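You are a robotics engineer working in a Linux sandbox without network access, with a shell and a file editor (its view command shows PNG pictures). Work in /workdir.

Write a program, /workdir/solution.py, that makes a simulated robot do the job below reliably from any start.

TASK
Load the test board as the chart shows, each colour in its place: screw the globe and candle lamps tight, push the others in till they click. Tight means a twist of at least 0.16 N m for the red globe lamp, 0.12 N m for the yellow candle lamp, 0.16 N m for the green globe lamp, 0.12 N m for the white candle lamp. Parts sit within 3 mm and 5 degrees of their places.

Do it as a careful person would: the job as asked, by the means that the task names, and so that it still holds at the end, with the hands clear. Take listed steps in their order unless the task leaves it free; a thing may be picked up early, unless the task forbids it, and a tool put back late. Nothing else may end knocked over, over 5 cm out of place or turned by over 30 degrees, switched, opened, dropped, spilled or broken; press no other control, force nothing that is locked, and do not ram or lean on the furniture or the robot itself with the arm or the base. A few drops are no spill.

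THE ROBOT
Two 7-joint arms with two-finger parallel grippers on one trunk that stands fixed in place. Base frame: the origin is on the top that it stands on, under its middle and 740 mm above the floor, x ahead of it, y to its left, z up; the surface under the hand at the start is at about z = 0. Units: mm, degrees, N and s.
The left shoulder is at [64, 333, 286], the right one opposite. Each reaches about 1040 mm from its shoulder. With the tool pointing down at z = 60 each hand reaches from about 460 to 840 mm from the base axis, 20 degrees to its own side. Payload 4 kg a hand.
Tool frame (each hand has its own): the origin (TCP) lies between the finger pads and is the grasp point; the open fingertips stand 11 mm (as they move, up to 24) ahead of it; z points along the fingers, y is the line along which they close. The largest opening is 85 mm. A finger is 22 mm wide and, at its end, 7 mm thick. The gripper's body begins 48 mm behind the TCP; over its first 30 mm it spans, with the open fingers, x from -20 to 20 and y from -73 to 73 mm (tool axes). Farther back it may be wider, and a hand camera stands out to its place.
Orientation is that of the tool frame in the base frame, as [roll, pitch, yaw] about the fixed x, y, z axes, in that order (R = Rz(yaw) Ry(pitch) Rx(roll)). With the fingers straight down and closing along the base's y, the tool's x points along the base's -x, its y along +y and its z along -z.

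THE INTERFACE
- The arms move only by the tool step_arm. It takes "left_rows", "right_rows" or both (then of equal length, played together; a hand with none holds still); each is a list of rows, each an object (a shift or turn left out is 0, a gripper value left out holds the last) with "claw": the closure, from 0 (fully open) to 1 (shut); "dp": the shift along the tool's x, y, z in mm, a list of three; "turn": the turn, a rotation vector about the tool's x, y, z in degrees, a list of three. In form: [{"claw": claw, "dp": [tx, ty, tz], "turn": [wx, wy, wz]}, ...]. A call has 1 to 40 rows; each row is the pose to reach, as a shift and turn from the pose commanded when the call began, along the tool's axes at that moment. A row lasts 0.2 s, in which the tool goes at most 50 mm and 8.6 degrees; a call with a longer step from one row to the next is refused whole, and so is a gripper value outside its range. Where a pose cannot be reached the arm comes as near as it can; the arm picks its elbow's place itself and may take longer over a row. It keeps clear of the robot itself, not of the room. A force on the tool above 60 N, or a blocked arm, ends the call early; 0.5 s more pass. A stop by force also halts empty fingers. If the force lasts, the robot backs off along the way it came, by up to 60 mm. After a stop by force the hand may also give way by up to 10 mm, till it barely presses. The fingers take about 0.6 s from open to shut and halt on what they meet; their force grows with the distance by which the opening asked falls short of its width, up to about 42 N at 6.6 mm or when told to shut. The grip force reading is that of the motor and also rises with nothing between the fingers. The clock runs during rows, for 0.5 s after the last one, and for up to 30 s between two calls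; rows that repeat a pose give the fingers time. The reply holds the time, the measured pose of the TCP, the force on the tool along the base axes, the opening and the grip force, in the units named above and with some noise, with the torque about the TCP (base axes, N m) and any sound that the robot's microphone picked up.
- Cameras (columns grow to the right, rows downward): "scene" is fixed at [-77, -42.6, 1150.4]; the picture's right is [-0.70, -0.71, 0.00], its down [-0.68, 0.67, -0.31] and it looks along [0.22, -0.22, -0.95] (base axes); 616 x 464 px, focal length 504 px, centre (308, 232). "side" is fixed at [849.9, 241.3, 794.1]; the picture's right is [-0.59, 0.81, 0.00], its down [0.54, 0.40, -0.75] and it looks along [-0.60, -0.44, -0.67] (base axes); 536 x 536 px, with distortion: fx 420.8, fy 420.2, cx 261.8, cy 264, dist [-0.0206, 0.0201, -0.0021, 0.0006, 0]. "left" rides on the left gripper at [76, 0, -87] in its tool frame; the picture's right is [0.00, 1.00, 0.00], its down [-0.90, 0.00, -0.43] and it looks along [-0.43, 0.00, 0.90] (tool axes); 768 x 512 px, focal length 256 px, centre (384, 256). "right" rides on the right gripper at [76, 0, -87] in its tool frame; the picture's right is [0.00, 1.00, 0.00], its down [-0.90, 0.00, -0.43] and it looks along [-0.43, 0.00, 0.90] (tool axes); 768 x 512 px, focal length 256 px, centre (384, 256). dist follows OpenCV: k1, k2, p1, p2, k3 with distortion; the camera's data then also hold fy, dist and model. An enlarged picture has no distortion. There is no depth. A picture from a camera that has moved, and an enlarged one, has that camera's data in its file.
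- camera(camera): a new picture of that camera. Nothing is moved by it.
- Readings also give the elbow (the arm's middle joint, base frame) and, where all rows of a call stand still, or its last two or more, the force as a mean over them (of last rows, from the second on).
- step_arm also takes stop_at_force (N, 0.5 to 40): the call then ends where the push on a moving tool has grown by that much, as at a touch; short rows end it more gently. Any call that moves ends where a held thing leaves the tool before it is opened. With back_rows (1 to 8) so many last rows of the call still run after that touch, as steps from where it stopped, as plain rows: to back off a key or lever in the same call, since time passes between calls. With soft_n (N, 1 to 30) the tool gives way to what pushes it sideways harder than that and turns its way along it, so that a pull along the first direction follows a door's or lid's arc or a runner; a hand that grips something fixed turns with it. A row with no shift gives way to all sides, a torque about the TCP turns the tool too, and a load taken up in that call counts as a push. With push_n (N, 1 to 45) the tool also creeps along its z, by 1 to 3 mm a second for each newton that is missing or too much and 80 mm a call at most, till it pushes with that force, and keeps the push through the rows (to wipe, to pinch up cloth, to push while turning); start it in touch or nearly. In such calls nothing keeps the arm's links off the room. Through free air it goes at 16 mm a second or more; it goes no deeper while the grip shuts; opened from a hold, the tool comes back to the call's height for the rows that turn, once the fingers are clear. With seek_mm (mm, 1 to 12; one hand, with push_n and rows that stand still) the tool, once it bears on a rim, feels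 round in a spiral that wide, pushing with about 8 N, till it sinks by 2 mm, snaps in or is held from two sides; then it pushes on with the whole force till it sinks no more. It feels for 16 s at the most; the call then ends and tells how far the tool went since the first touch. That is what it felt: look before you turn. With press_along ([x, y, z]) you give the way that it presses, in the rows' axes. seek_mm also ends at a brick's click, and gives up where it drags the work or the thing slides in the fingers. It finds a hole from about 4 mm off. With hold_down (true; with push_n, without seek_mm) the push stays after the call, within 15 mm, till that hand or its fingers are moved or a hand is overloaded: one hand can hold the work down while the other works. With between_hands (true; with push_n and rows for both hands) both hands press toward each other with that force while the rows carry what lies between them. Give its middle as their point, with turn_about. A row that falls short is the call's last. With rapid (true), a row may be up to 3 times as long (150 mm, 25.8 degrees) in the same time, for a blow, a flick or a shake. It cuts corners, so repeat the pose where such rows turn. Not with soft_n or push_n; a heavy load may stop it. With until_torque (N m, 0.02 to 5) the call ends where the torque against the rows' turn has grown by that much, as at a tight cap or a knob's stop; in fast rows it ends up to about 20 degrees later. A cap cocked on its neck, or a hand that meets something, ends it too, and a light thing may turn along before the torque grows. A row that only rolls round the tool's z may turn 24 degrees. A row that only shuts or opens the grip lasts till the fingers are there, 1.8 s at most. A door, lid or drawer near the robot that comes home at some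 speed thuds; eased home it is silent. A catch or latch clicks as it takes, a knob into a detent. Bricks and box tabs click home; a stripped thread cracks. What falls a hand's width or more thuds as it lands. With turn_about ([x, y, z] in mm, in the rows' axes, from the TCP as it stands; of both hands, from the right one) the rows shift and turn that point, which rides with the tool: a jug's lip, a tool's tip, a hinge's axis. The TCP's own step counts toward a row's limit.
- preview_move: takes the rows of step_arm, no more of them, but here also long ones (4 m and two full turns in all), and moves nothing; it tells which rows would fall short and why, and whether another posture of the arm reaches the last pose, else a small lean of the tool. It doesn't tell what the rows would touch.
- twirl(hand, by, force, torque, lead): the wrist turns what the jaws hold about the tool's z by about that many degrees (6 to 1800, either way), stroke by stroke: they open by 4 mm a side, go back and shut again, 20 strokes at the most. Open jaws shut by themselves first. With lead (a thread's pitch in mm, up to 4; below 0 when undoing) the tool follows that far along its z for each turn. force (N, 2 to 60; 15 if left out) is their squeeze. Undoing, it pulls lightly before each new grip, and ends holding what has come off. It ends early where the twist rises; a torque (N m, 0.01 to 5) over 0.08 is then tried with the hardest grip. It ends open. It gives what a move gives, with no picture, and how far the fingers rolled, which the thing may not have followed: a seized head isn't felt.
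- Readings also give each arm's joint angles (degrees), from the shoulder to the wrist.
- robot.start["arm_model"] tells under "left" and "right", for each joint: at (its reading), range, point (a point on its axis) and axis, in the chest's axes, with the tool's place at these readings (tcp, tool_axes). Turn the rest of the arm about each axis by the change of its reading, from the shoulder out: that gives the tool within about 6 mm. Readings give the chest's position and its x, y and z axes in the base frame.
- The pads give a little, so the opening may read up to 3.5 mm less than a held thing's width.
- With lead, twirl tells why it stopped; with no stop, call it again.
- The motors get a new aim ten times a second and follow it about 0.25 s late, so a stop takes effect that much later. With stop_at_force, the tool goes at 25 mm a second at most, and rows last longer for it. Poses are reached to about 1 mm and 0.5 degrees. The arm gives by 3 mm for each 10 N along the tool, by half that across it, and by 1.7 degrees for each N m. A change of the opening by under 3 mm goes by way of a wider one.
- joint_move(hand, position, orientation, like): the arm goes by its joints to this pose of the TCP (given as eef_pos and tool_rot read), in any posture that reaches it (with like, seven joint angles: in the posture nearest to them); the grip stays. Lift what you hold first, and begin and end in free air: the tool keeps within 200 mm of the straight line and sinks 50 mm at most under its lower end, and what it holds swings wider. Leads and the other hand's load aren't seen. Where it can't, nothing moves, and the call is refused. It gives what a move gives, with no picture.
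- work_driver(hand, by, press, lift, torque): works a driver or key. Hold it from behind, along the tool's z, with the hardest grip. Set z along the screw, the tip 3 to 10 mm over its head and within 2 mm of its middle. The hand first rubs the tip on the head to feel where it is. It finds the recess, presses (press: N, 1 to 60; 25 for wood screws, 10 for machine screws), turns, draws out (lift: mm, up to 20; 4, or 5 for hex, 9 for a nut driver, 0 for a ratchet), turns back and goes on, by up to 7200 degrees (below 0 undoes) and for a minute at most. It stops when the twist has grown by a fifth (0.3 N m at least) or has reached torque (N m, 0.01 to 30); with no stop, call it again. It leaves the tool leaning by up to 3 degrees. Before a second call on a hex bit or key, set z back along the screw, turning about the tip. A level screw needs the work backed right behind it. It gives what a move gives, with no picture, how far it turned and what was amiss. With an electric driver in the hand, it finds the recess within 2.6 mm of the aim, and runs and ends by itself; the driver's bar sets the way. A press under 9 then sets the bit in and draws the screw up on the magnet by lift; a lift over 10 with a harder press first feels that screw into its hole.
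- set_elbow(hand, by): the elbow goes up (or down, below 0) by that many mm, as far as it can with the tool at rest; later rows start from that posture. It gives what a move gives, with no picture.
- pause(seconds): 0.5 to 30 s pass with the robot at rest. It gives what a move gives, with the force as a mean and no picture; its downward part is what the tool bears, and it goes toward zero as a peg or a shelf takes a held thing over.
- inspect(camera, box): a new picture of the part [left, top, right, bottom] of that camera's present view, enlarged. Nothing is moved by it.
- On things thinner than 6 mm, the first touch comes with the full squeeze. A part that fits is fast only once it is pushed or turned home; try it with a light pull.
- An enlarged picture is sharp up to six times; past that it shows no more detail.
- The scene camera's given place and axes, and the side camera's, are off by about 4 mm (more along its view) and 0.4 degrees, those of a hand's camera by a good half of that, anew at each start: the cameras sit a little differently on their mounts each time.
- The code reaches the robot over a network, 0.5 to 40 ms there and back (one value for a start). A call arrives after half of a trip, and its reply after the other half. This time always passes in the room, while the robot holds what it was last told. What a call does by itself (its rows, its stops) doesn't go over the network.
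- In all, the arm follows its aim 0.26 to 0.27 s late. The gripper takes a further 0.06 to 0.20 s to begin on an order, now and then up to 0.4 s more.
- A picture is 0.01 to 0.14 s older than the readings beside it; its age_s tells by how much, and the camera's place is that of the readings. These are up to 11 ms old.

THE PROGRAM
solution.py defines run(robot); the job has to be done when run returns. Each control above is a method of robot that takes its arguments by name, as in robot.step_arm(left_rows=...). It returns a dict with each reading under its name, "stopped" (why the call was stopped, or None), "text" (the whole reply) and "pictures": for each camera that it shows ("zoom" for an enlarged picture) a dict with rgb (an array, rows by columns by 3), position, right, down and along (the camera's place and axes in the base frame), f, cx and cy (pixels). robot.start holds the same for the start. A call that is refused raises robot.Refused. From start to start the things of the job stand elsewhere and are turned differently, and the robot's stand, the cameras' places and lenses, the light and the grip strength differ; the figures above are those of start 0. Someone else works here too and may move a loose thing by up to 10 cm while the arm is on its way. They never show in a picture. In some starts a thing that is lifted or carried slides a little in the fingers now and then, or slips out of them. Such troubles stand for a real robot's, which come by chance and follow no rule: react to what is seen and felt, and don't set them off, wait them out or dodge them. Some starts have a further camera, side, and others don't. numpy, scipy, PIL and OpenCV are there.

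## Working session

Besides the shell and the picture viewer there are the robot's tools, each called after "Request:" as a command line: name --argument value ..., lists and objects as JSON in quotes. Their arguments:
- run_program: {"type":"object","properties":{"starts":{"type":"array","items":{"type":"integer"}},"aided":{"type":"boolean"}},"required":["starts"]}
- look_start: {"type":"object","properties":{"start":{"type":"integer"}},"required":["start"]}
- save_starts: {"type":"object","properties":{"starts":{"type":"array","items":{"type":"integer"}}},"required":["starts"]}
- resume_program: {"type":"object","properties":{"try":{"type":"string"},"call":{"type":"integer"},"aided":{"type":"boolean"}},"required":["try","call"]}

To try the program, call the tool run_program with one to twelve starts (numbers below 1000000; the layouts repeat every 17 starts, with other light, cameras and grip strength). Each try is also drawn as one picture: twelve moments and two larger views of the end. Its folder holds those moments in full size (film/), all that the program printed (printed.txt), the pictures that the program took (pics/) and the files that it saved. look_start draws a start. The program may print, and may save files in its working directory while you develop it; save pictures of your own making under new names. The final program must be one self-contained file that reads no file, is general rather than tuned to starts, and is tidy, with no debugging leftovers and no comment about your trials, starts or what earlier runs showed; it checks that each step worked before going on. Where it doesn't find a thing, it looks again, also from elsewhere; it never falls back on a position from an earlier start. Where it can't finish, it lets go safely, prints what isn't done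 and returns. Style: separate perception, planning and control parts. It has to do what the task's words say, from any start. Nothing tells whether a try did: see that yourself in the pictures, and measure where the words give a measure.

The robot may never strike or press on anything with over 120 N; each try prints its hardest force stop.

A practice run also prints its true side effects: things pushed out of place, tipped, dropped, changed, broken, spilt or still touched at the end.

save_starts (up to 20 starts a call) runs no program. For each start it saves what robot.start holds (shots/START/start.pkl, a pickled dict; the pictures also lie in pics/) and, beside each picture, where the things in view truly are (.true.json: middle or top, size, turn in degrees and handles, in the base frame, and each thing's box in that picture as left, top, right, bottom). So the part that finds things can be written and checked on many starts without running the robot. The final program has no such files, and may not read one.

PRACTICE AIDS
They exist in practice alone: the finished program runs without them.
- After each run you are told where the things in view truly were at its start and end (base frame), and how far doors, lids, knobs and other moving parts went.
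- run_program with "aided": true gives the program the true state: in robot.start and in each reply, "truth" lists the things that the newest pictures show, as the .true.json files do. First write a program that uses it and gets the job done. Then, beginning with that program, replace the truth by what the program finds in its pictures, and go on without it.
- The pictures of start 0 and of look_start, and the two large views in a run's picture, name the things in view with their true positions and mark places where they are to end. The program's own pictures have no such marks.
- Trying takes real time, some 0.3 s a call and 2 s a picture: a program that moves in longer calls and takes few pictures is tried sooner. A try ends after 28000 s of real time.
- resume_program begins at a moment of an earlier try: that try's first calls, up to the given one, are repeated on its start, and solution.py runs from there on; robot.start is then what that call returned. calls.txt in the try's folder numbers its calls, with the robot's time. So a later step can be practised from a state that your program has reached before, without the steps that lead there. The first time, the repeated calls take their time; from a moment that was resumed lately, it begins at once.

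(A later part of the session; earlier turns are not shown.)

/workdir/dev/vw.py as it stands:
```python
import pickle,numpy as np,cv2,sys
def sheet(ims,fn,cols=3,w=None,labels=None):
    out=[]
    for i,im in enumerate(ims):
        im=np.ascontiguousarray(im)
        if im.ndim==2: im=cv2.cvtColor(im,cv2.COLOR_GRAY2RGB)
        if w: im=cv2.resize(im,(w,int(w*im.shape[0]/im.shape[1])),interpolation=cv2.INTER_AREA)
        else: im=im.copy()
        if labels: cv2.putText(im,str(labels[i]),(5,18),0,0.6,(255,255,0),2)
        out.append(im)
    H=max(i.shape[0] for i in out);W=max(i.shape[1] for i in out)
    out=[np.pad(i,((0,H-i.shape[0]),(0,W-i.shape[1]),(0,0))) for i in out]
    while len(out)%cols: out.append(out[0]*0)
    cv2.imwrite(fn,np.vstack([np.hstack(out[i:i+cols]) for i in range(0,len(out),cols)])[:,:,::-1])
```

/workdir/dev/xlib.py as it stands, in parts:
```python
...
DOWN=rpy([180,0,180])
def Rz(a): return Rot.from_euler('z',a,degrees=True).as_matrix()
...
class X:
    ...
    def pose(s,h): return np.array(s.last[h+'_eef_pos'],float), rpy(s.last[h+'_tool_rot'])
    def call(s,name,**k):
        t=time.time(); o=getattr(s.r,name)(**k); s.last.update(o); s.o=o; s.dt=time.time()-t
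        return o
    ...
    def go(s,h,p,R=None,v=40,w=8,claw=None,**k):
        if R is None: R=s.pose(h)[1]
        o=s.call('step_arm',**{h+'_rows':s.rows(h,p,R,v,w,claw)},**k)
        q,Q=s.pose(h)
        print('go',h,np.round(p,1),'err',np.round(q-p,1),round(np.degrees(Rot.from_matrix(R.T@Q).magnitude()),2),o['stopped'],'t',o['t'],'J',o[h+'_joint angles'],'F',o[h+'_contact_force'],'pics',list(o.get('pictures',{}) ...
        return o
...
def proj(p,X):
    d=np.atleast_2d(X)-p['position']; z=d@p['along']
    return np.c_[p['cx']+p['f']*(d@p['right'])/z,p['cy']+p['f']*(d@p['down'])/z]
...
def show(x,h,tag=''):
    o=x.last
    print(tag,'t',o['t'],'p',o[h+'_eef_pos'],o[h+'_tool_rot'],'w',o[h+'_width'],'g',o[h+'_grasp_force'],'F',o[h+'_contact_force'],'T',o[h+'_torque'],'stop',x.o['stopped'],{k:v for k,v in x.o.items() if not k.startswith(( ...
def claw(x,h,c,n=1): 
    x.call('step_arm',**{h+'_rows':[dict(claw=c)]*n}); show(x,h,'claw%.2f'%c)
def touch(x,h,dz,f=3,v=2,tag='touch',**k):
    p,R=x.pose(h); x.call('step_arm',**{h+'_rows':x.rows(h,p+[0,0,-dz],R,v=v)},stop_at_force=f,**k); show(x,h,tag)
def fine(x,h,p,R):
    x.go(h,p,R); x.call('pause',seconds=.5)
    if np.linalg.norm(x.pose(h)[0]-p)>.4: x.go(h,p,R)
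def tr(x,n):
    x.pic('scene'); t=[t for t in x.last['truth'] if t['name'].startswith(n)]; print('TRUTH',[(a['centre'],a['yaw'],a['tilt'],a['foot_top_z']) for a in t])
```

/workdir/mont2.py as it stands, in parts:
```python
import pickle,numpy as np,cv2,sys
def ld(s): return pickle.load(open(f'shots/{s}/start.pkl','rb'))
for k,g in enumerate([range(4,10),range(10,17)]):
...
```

View /workdir/v/a.png

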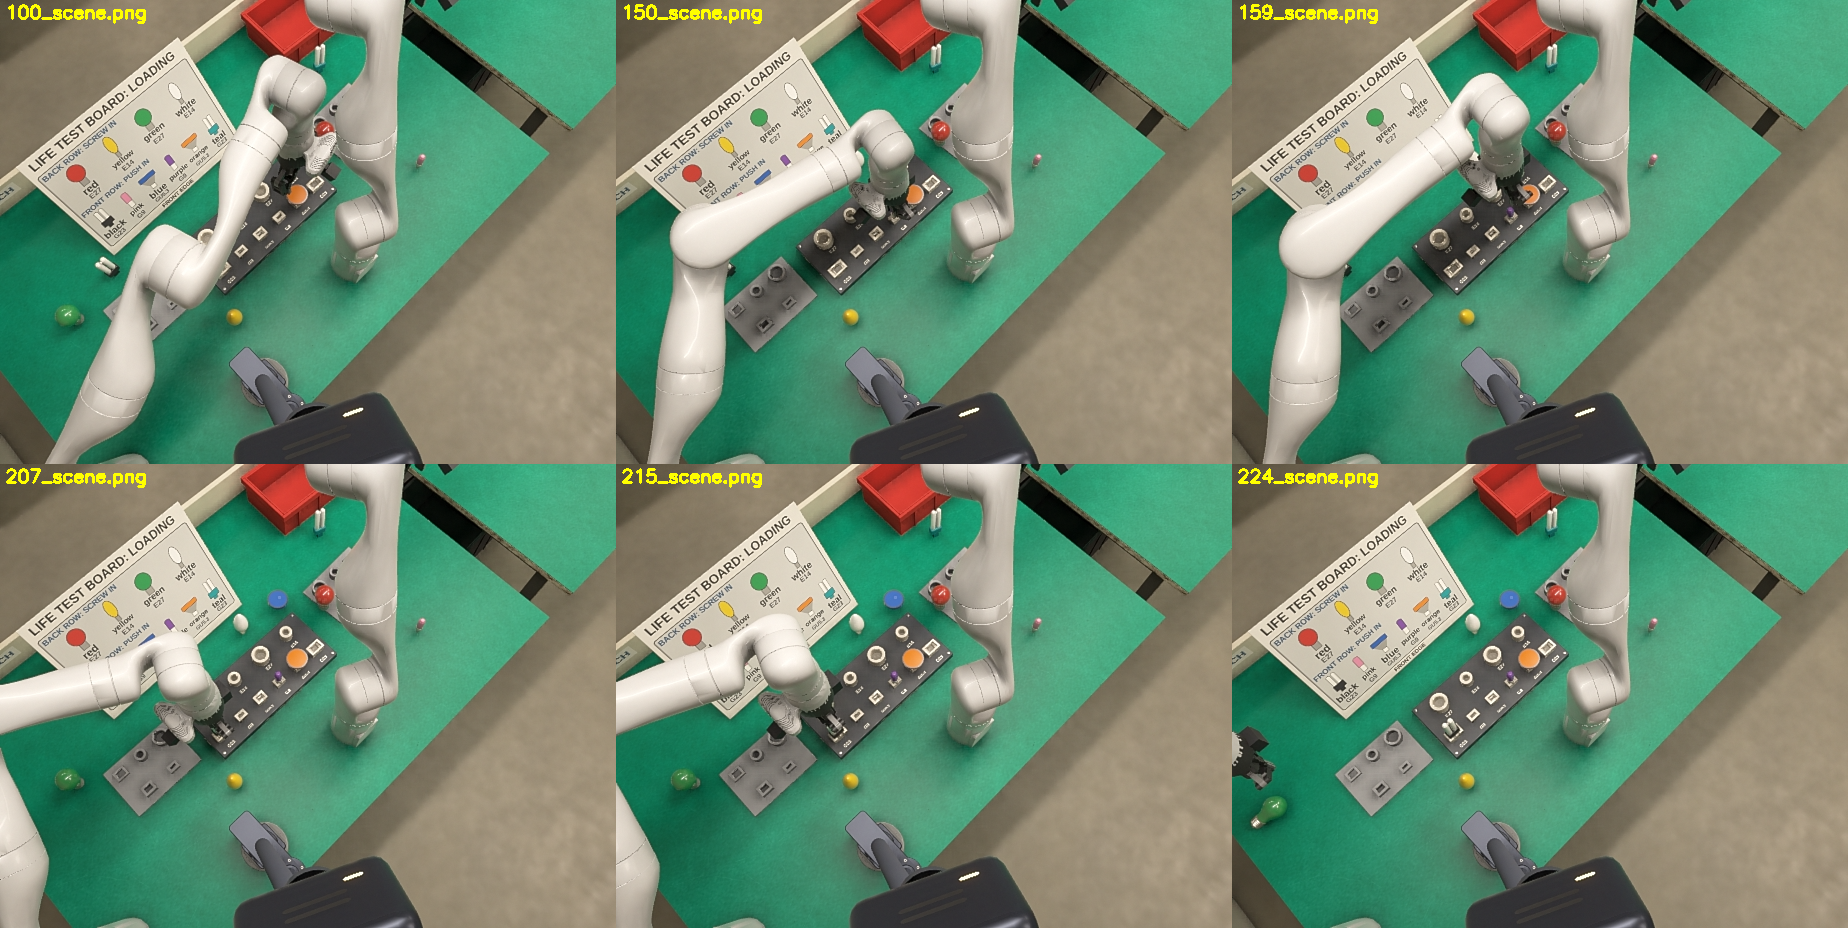

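```bash
cd /workdir; cat dev/xlib.py > solution.py; cat >> solution.py <<'E'
def T(x,n):
    return [t for t in x.last['truth'] if t['name'].startswith(n)][0]
def screw(x,h,n,q,lead,zg,c):
    top=50
    x.go(h,[q[0],q[1],215]); 
    fine(x,h,[q[0],q[1],top+zg+3],x.pose(h)[1]); touch(x,h,24,3,1.5,'centre'); tr(x,n)
    for s in range(7):
        p,R=x.pose(h)
        lim=[v for k,v in x.o.items() if 'allow' in k]; print('LIM',lim,x.last[h+'_joint angles'])
        A=180
        rows=[dict(dp=[0,0,lead*a/360],turn=[0,0,a]) for a in range(18,A+1,18)]
        x.call('step_arm',**{h+'_rows':rows},until_torque=.1); show(x,h,'stroke'); tr(x,n)
        if x.o['stopped']: break
        claw(x,h,c); x.call('step_arm',**{h+'_rows':[dict(turn=[0,0,-a]) for a in range(18,A+1,18)]}); claw(x,h,1)
    for s in range(14):
        x.call('step_arm',**{h+'_rows':[dict(turn=[0,0,3.5])]+[dict(turn=[0,0,3.5])]*5}); show(x,h,'creep'); print('   yaw',T(x,n)['yaw'],T(x,n)['foot_top_z'])
        if 'heard' in x.o or abs(x.last[h+'_torque'][2])>1.2: break
    claw(x,h,c); x.go(h,x.pose(h)[0]*[1,1,0]+[0,0,215]); tr(x,n)
def run(robot):
    x=X(robot); h='left'
    R=Rz(90)@DOWN
    x.go(h,[398,207,215],R,claw=.15); tr(x,'green')
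    for z in (170,130,90):
        x.go(h,[398,207,z],R); tr(x,'green')
    x.go(h,[398,207,215],R)
    x.go(h,[300,0,215],Rz(90)@DOWN)
    x.go(h,[145,-47,215],Rz(90)@DOWN,claw=.3); fine(x,h,[145,-47,60],Rz(90)@DOWN); claw(x,h,1); x.go(h,[145,-47,215])
    screw(x,h,'yellow',[324.9,-208],2.8,60,.5)
    x.go(h,[350,150,260])
    h='right'
    x.go(h,[322,-505,215],Rz(45)@DOWN,claw=.15); tr(x,'red'); fine(x,h,[322,-505,76],Rz(45)@DOWN); claw(x,h,1); x.go(h,[322,-505,215])
    screw(x,h,'red',[324.9,-124],3.6,70,.3)
E
```

```text
(no output)
```

Request:
resume_program --try "runs/006_start0" --call 215 --aided true

```text
start 0: the program ran to its end; ended at 525 s after 139 calls; force stops 0; side effects: none; picture: runs/007_start0/film.png
truly, at the start (base frame, mm): blue spot lamp middle [404.0, -424.0, 24.0], turned -48.0 degrees; orange spot lamp middle [152.0, 67.0, 24.0], turned 104.0 degrees; pink capsule lamp middle [112.0, -631.0, 29.0], turned 102.0 degrees; purple capsule lamp middle [213.0, 154.0, 29.0], turned 55.0 degrees; red globe lamp middle [322.0, -505.0, 50.0], turned -112.0 degrees; yellow candle lamp middle [145.0, -47.0, 47.0], turned 106.0 degrees; green globe lamp middle [398.0, 207.0, 44.0], turned -127.0 degrees; white candle lamp middle [416.0, -313.0, 47.0], turned -49.0 degrees; black tube lamp middle [427.0, 80.0, 51.0], turned -82.0 degrees; teal tube lamp middle [486.0, -653.0, 51.0], turned 72.0 degrees; loading chart middle [564.0, -150.0, 133.0], turned -88.0 degrees; lamp carrier middle [310.0, 65.0, 13.0], turned -90.0 degrees; lamp carrier middle [331.0, -593.0, 13.0], turned -86.0 degrees; parts crate middle [620.0, -710.0, 45.0], turned -92.0 degrees
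truly, at the end (base frame, mm): blue spot lamp middle [404.0, -424.0, 24.0], turned -48.0 degrees; orange spot lamp middle [249.0, -340.0, 52.0], turned 90.0 degrees; pink capsule lamp middle [112.0, -631.0, 29.0], turned 102.0 degrees; purple capsule lamp middle [249.0, -280.0, 57.0], turned -90.0 degrees; red globe lamp middle [325.0, -124.0, 72.0], turned -112.0 degrees; yellow candle lamp middle [325.0, -208.0, 75.0], turned 106.0 degrees; green globe lamp middle [405.0, 309.0, 20.0], turned -164.0 degrees; white candle lamp middle [416.0, -313.0, 47.0], turned -49.0 degrees; black tube lamp middle [249.0, -100.0, 79.0], turned -90.0 degrees; teal tube lamp middle [486.0, -653.0, 51.0], turned 72.0 degrees; loading chart middle [564.0, -150.0, 133.0], turned -88.0 degrees; lamp carrier middle [310.0, 65.0, 13.0], turned -90.0 degrees
.4 g 40.4 F [0.3, 0.1, 0.4] T [0.02, -0.04, 0.21] stop None {} 2.3
   yaw -100.0 [28.0, 116.0]
creep t 502.3 p [325.0, -124.1, 100.0] [-179.9, -0.1, 58.1] w 48.4 g 40.8 F [-0.5, 0.1, -0.4] T [0.01, -0.02, 0.19] stop None {} 2.8
   yaw -103.0 [28.0, 116.0]
creep t 504.0 p [325.0, -124.1, 100.0] [-179.9, -0.1, 54.6] w 48.4 g 40.9 F [-0.2, 0.5, 0.3] T [0.0, -0.04, 0.22] stop None {} 2.5
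   yaw -107.0 [28.0, 116.0]
creep t 505.7 p [325.0, -124.1, 100.0] [-179.9, -0.1, 51.0] w 48.4 g 40.8 F [0.6, -0.2, 0.4] T [0.01, -0.02, 0.28] stop None {} 2.1
   yaw -110.0 [28.0, 116.0]
creep t 507.5 p [325.0, -124.1, 99.9] [-179.9, -0.1, 48.8] w 48.4 g 41.3 F [0.5, -0.8, 0.8] T [0.03, 0.04, 0.86] stop None {} 2.1
   yaw -112.0 [28.0, 116.0]
creep t 509.2 p [325.3, -123.7, 99.9] [-179.9, -0.2, 45.4] w 48.4 g 40.9 F [2.2, 0.2, -0.1] T [0.02, -0.01, 1.05] stop None {} 2.4
   yaw -112.0 [28.0, 116.0]
creep t 510.9 p [324.7, -124.3, 99.9] [-179.9, -0.2, 42.1] w 48.4 g 41.0 F [-0.6, -1.2, 0.6] T [-0.01, 0.02, 1.05] stop None {} 2.3
   yaw -112.0 [28.0, 116.0]
creep t 512.7 p [325.0, -124.1, 99.8] [-179.9, -0.3, 38.5] w 48.4 g 40.9 F [1.5, -0.4, 0.6] T [0.03, -0.02, 1.04] stop None {} 2.2
   yaw -112.0 [28.0, 116.0]
creep t 514.4 p [325.0, -124.1, 99.8] [-179.9, 0.0, 35.0] w 48.4 g 41.1 F [0.7, -0.9, 0.7] T [0.02, 0.01, 1.08] stop None {} 2.6
   yaw -112.0 [28.0, 116.0]
creep t 516.1 p [325.2, -123.9, 99.7] [-179.9, 0.0, 31.3] w 48.4 g 40.8 F [1.2, 0.4, 0.2] T [0.02, 0.04, 0.99] stop None {} 2.6
   yaw -112.0 [28.0, 116.0]
creep t 517.9 p [324.2, -124.6, 99.7] [-179.8, -0.1, 28.0] w 48.4 g 41.4 F [0.0, -0.6, 0.8] T [0.0, 0.03, 1.06] stop None {} 2.6
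   yaw -112.0 [28.0, 116.0]
creep t 519.6 p [325.0, -124.0, 99.3] [-179.9, -0.1, 24.5] w 48.4 g 40.5 F [0.5, -1.5, -0.3] T [0.02, -0.01, 1.04] stop None {} 2.3
   yaw -112.0 [28.0, 116.0]
creep t 521.4 p [324.9, -124.1, 99.3] [-179.9, -0.1, 20.9] w 48.4 g 41.1 F [0.4, 0.0, 0.7] T [0.02, 0.01, 1.04] stop None {} 2.6
   yaw -112.0 [28.0, 116.0]
creep t 523.1 p [325.1, -124.0, 99.2] [-179.9, -0.1, 17.6] w 48.4 g 40.7 F [0.7, -1.7, -0.1] T [0.02, 0.02, 1.07] stop None {} 2.2
   yaw -112.0 [28.0, 116.0]
claw0.30 t 524.0 p [325.1, -124.0, 99.2] [-179.9, -0.1, 15.6] w 59.5 g 0.0 F [0.3, 0.1, 0.1] T [-0.01, 0.01, -0.03] stop None {} 0.8
go right [ 325.1 -124.   215. ] err [-0.2 -0.3 -0.7] 0.22 None t 525.2 J [-9.5, 19.3, -59.7, 112.7, 19.5, 58.4, -43.6] F [0.5, -0.3, -0.9] pics [] 1.11
TRUTH [([325.0, -124.0, 72.0], -112.0, 0, [28.0, 116.0])]
```

```bash
cd /workdir; cat > dev/pp.sh <<'E'
#!/bin/bash
sed 's/the force on the tool changed by as much as was asked; the commanded pose now lies on the row.s line, as far along as the tool got/TOUCH/g; s/stopped in row/row/g; s/ (left hand)//g; s/ (right hand)//g' $1
E
chmod +x dev/pp.sh; dev/pp.sh runs/007_start0/printed.txt | head -9 | cut -c1-200;  dev/pp.sh runs/007_start0/printed.txt | grep -v -E '^go|^claw|^   yaw' | tail -n +5 | sed 's/ w [0-9.]* g [0-9.]*//' | cut -c1-260 | head -62
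```

```text
go left [398 207 215] err [-0.9  1.1  0.5] 0.37 None t 312.3 J [-33.3, 39.6, -85.1, 108.5, 41.8, 72.6, 24.5] F [0.1, -0.2, 0.0] pics [] 3.84
TRUTH [([405.0, 309.0, 20.0], -164.0, 78, [-21.0, 62.0])]
go left [398 207 170] err [-0.3 -0.4  0.4] 0.59 None t 313.3 J [-29.8, 43.2, -80.0, 112.3, 46.5, 67.6, 21.4] F [-0.7, 0.3, 0.0] pics [] 1.08
TRUTH [([405.0, 309.0, 20.0], -164.0, 78, [-21.0, 62.0])]
go left [398 207 130] err [ 0.1  0.2 -0.2] 0.41 None t 314.3 J [-27.0, 45.4, -74.7, 116.2, 51.8, 61.5, 17.3] F [-0.9, 0.6, -0.4] pics [] 1.03
TRUTH [([405.0, 309.0, 20.0], -164.0, 78, [-21.0, 62.0])]
go left [398 207  90] err [0.  0.2 0.4] 0.24 None t 315.1 J [-24.5, 49.2, -70.0, 118.7, 57.5, 57.2, 12.9] F [0.0, 0.0, 0.9] pics [] 0.93
TRUTH [([405.0, 309.0, 20.0], -164.0, 78, [-21.0, 62.0])]
go left [398 207 215] err [ 0.  -0.5  1.4] 0.37 None t 316.4 J [-33.1, 39.6, -85.0, 108.2, 41.6, 72.7, 24.8] F [0.7, 0.3, 1.0] pics [] 1.52
centre t 332.9 p [324.9, -208.1, 96.8] [-179.4, 0.0, -90.1] F [0.1, 0.8, 0.5] T [-0.05, -0.08, 0.02] stop row 13: TOUCH {'row 13': "TOUCH"} 4.3
TRUTH [([325.0, -208.0, 84.0], 106.0, 0, [37.0, 131.0])]
LIM [] [41.1, 61.7, -55.1, 67.2, 49.4, 73.8, -3.2]
stroke t 336.5 p [324.9, -207.9, 95.1] [-179.7, 0.0, 89.8] F [0.4, -0.2, -1.3] T [0.0, 0.16, -0.03] stop None {} 5.4
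TRUTH [([325.0, -208.0, 82.0], -74.0, 0, [35.0, 129.0])]
LIM [[180.0, -240.0]] [82.8, 54.5, 40.9, 69.8, -35.2, 67.5, 48.9]
stroke t 344.1 p [325.1, -207.4, 93.7] [179.9, 0.2, 89.8] F [-0.9, -0.5, 0.8] T [0.03, 0.07, 0.02] stop None {} 3.7
TRUTH [([325.0, -208.0, 81.0], 105.0, 0, [34.0, 128.0])]
LIM [[180.0, -240.0]] [83.1, 54.8, 41.3, 69.6, -35.2, 67.7, 48.7]
stroke t 352.6 p [325.1, -208.4, 92.5] [179.9, 0.3, 89.8] F [-1.7, -1.1, -0.1] T [-0.08, 0.12, -0.04] stop None {} 4.8
TRUTH [([325.0, -208.0, 79.0], -75.0, 0, [32.0, 126.0])]
LIM [[180.0, -240.0]] [83.2, 55.0, 41.4, 69.7, -35.5, 67.6, 48.8]
stroke t 360.9 p [325.1, -207.5, 90.9] [180.0, 0.1, 89.7] F [0.2, 1.4, -0.5] T [-0.03, 0.07, 0.03] stop None {} 4.0
TRUTH [([325.0, -208.0, 78.0], 105.0, 0, [31.0, 125.0])]
LIM [[180.0, -240.0]] [83.2, 55.0, 41.7, 70.1, -36.2, 67.3, 49.4]
stroke t 368.6 p [325.1, -207.6, 90.0] [-180.0, 0.2, 89.7] F [-3.6, 3.7, -0.3] T [-0.08, 0.21, 0.0] stop None {} 3.9
TRUTH [([325.0, -208.0, 77.0], -75.0, 0, [29.0, 124.0])]
LIM [[180.0, -240.0]] [83.4, 55.2, 42.0, 70.2, -36.5, 67.3, 49.7]
stroke t 377.9 p [324.8, -207.5, 88.6] [-180.0, 0.4, 103.9] F [-1.3, 0.5, 0.1] T [0.04, 0.01, -0.14] stop row 10: the torque grew by the amount asked; the commanded pose is now the measured one {'row 10': 'the torque grew by the amount asked; the commanded pos
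TRUTH [([325.0, -208.0, 75.0], 119.0, 0, [28.0, 122.0])]
LIM [[190.0, -220.0]] [87.3, 58.4, 52.4, 70.7, -45.6, 71.2, 40.2]
stroke t 383.7 p [324.7, -207.4, 88.4] [180.0, -0.3, -76.5] F [-0.4, 0.0, 0.7] T [0.0, 0.02, -0.19] stop row 2: the torque grew by the amount asked; the commanded pose is now the measured one {'row 2': 'the torque grew by the amount asked; the commanded pose i
TRUTH [([325.0, -208.0, 75.0], 118.0, 0, [28.0, 122.0])]
creep t 391.7 p [324.7, -207.1, 88.1] [179.9, 0.6, 100.5] F [0.7, -0.3, -0.2] T [0.0, 0.03, 0.1] stop None {} 1.6
creep t 393.4 p [324.9, -207.2, 88.1] [179.8, 0.6, 97.4] F [-0.9, -0.7, -0.9] T [0.01, 0.01, 0.21] stop None {} 1.7
creep t 395.2 p [325.0, -207.2, 88.1] [179.8, 0.6, 94.0] F [0.2, -0.6, -0.5] T [-0.01, 0.02, 0.16] stop None {} 1.6
creep t 396.9 p [325.1, -207.2, 88.1] [179.8, 0.6, 90.9] F [0.3, -0.1, -0.3] T [-0.01, 0.04, 0.6] stop None {} 1.7
creep t 398.6 p [325.1, -207.3, 88.1] [179.8, 0.6, 88.1] F [2.3, 1.2, -0.4] T [-0.03, 0.01, 0.84] stop None {} 1.6
creep t 400.4 p [325.1, -207.2, 88.0] [179.8, 0.4, 84.5] F [2.0, 2.1, 0.5] T [-0.01, -0.04, 0.89] stop None {} 1.5
creep t 402.1 p [325.2, -207.0, 88.0] [179.8, 0.3, 81.0] F [2.6, 0.3, 0.3] T [0.01, -0.04, 0.86] stop None {} 1.6
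creep t 403.8 p [325.3, -207.2, 88.0] [179.7, 0.1, 77.3] F [3.1, 1.0, -0.7] T [0.02, -0.04, 0.79] stop None {} 1.5
creep t 405.6 p [325.2, -207.5, 88.0] [179.6, 0.0, 73.9] F [2.1, 0.7, 0.0] T [0.03, -0.01, 0.68] stop None {} 1.7
creep t 407.3 p [325.4, -207.3, 88.0] [179.7, 0.4, 69.9] F [2.3, 1.4, -0.1] T [-0.02, -0.02, 0.6] stop None {} 2.0
creep t 409.0 p [325.3, -207.6, 88.1] [179.7, 0.4, 66.4] F [0.7, -1.6, 1.1] T [-0.02, 0.04, 0.41] stop None {} 1.5
creep t 410.8 p [325.3, -207.1, 88.1] [179.7, 0.3, 62.7] F [1.6, 1.4, -0.7] T [0.03, -0.02, 0.4] stop None {} 1.8
creep t 412.5 p [325.0, -207.8, 88.0] [179.7, 0.2, 59.8] F [1.3, 0.1, -0.4] T [-0.01, -0.01, 0.71] stop None {} 1.7
creep t 414.2 p [325.6, -207.1, 88.0] [179.6, 0.3, 56.5] F [1.9, 0.0, -0.4] T [-0.03, 0.03, 0.86] stop None {} 1.6
TRUTH [([325.0, -208.0, 75.0], 106.0, 0, [28.0, 122.0])]
TRUTH [([322.0, -505.0, 50.0], -112.0, 0, [6.0, 94.0])]
centre t 439.7 p [325.4, -123.6, 109.4] [180.0, 0.1, -135.2] F [1.3, 0.1, 0.2] T [0.01, 0.02, -0.03] stop row 11: TOUCH {'row 11': "TOUCH"} 2.8
TRUTH [([325.0, -124.0, 83.0], -112.0, 0, [39.0, 127.0])]
LIM [] [48.4, 21.8, 13.8, 123.8, -8.9, 35.2, -163.4]
stroke t 441.7 p [325.6, -124.2, 108.5] [179.9, 0.2, 159.9] F [2.1, -1.4, -0.4] T [0.06, 0.01, 0.06] stop None {'right hand out of reach, approached as far as the arm can': 'row 4 (row 4: the arm would meet the other arm; short by 0.0 mm and 7.0 degrees)'} 2.5
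TRUTH [([325.0, -124.0, 82.0], -177.0, 0, [38.0, 126.0])]
LIM [[190.0, -310.0]] [7.1, 28.0, -41.1, 122.3, 29.2, 39.7, -87.8]
stroke t 449.7 p [325.2, -124.0, 107.7] [180.0, 0.2, 159.9] F [-0.1, -4.7, 1.3] T [-0.02, 0.03, -0.02] stop None {} 4.5
TRUTH [([325.0, -124.0, 80.0], 2.0, 0, [36.0, 125.0])]
LIM [[190.0, -310.0]] [7.0, 28.4, -41.3, 122.3, 29.6, 39.6, -88.1]
stroke t 458.8 p [325.2, -124.0, 105.8] [179.9, 0.3, 159.9] F [-0.4, -3.7, 1.1] T [-0.01, 0.06, -0.01] stop None {} 5.0
TRUTH [([325.0, -124.0, 79.0], -178.0, 0, [35.0, 123.0])]
LIM [[190.0, -310.0]] [7.1, 28.7, -41.3, 122.6, 30.3, 39.2, -89.0]
stroke t 466.8 p [325.8, -124.1, 103.6] [180.0, 0.4, 159.7] F [0.3, -4.1, 1.5] T [-0.09, 0.08, 0.02] stop None {} 3.0
TRUTH [([325.0, -124.0, 77.0], 1.0, 0, [33.0, 121.0])]
LIM [[190.0, -310.0]] [7.4, 28.8, -40.8, 122.7, 30.5, 38.8, -89.1]
stroke t 475.9 p [325.4, -124.0, 101.9] [-180.0, 0.3, 159.7] F [0.8, -4.6, -0.1] T [-0.01, 0.11, 0.03] stop None {} 4.0
TRUTH [([325.0, -124.0, 75.0], -180.0, 0, [31.0, 119.0])]
LIM [[190.0, -310.0]] [7.0, 29.4, -41.6, 122.7, 31.5, 38.9, -90.1]
stroke t 484.8 p [325.2, -124.0, 100.5] [179.9, 0.2, 159.8] F [1.7, -5.0, 0.4] T [-0.03, 0.09, 0.02] stop None {} 5.0
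TRUTH [([325.0, -124.0, 73.0], -1.0, 0, [29.0, 117.0])]
LIM [[190.0, -310.0]] [7.0, 29.7, -41.7, 122.7, 32.1, 38.8, -90.5]
stroke t 493.1 p [324.8, -124.5, 99.6] [179.8, 0.0, -115.8] F [0.8, -0.8, 0.8] T [-0.06, 0.02, -0.15] stop row 7: the torque grew by the amount asked; the commanded pose is now the measured one {'row 7': 'the torque grew by the amount asked; the commanded pose
TRUTH [([325.0, -124.0, 72.0], -97.0, 0, [28.0, 116.0])]
```

```bash
cd /workdir
cat > dev/t4.py <<'E'
import sys; sys.path.insert(0,'dev')
from vw import *
from xlib import *
import json
def ortho(p,z,xr,yr,k):
    xs=np.arange(xr[1],xr[0],-k); ys=np.arange(yr[1],yr[0],-k)
    Yg,Xg=np.meshgrid(ys,xs); P=np.c_[Xg.ravel(),Yg.ravel(),np.full(Xg.size,z)]
    u=proj(p,P).reshape(*Xg.shape,2).astype(np.float32)-.5
    im=cv2.remap(p['rgb'],u[...,0],u[...,1],cv2.INTER_CUBIC)
    for x in range(-200,900,100): cv2.line(im,(0,int((xr[1]-x)/k)),(10,int((xr[1]-x)/k)),(255,255,0)); cv2.putText(im,str(x),(10,int((xr[1]-x)/k)),0,.4,(255,255,0))
    for y in range(-1000,1001,100): cv2.line(im,(int((yr[1]-y)/k),0),(int((yr[1]-y)/k),10),(255,255,0)); cv2.putText(im,str(y),(int((yr[1]-y)/k),20),0,.35,(255,255,0))
    return im
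ims=[];ss=(1,13,4,35,20,8)
for s in ss:
    d=pickle.load(open(f'shots/{s}/start.pkl','rb')); ims.append(ortho(d['pictures']['scene'],0,(-250,900),(-1100,1100),2.3))
sheet(ims,'v/a.png',2,None,ss)
ims=[pickle.load(open(f'shots/{s}/start.pkl','rb'))['pictures']['side']['rgb'] for s in (1,2,3,4,5,6,9,13)]
sheet(ims,'v/b.png',4,480)
E
python3 dev/t4.py
```

```text
(no output)
```

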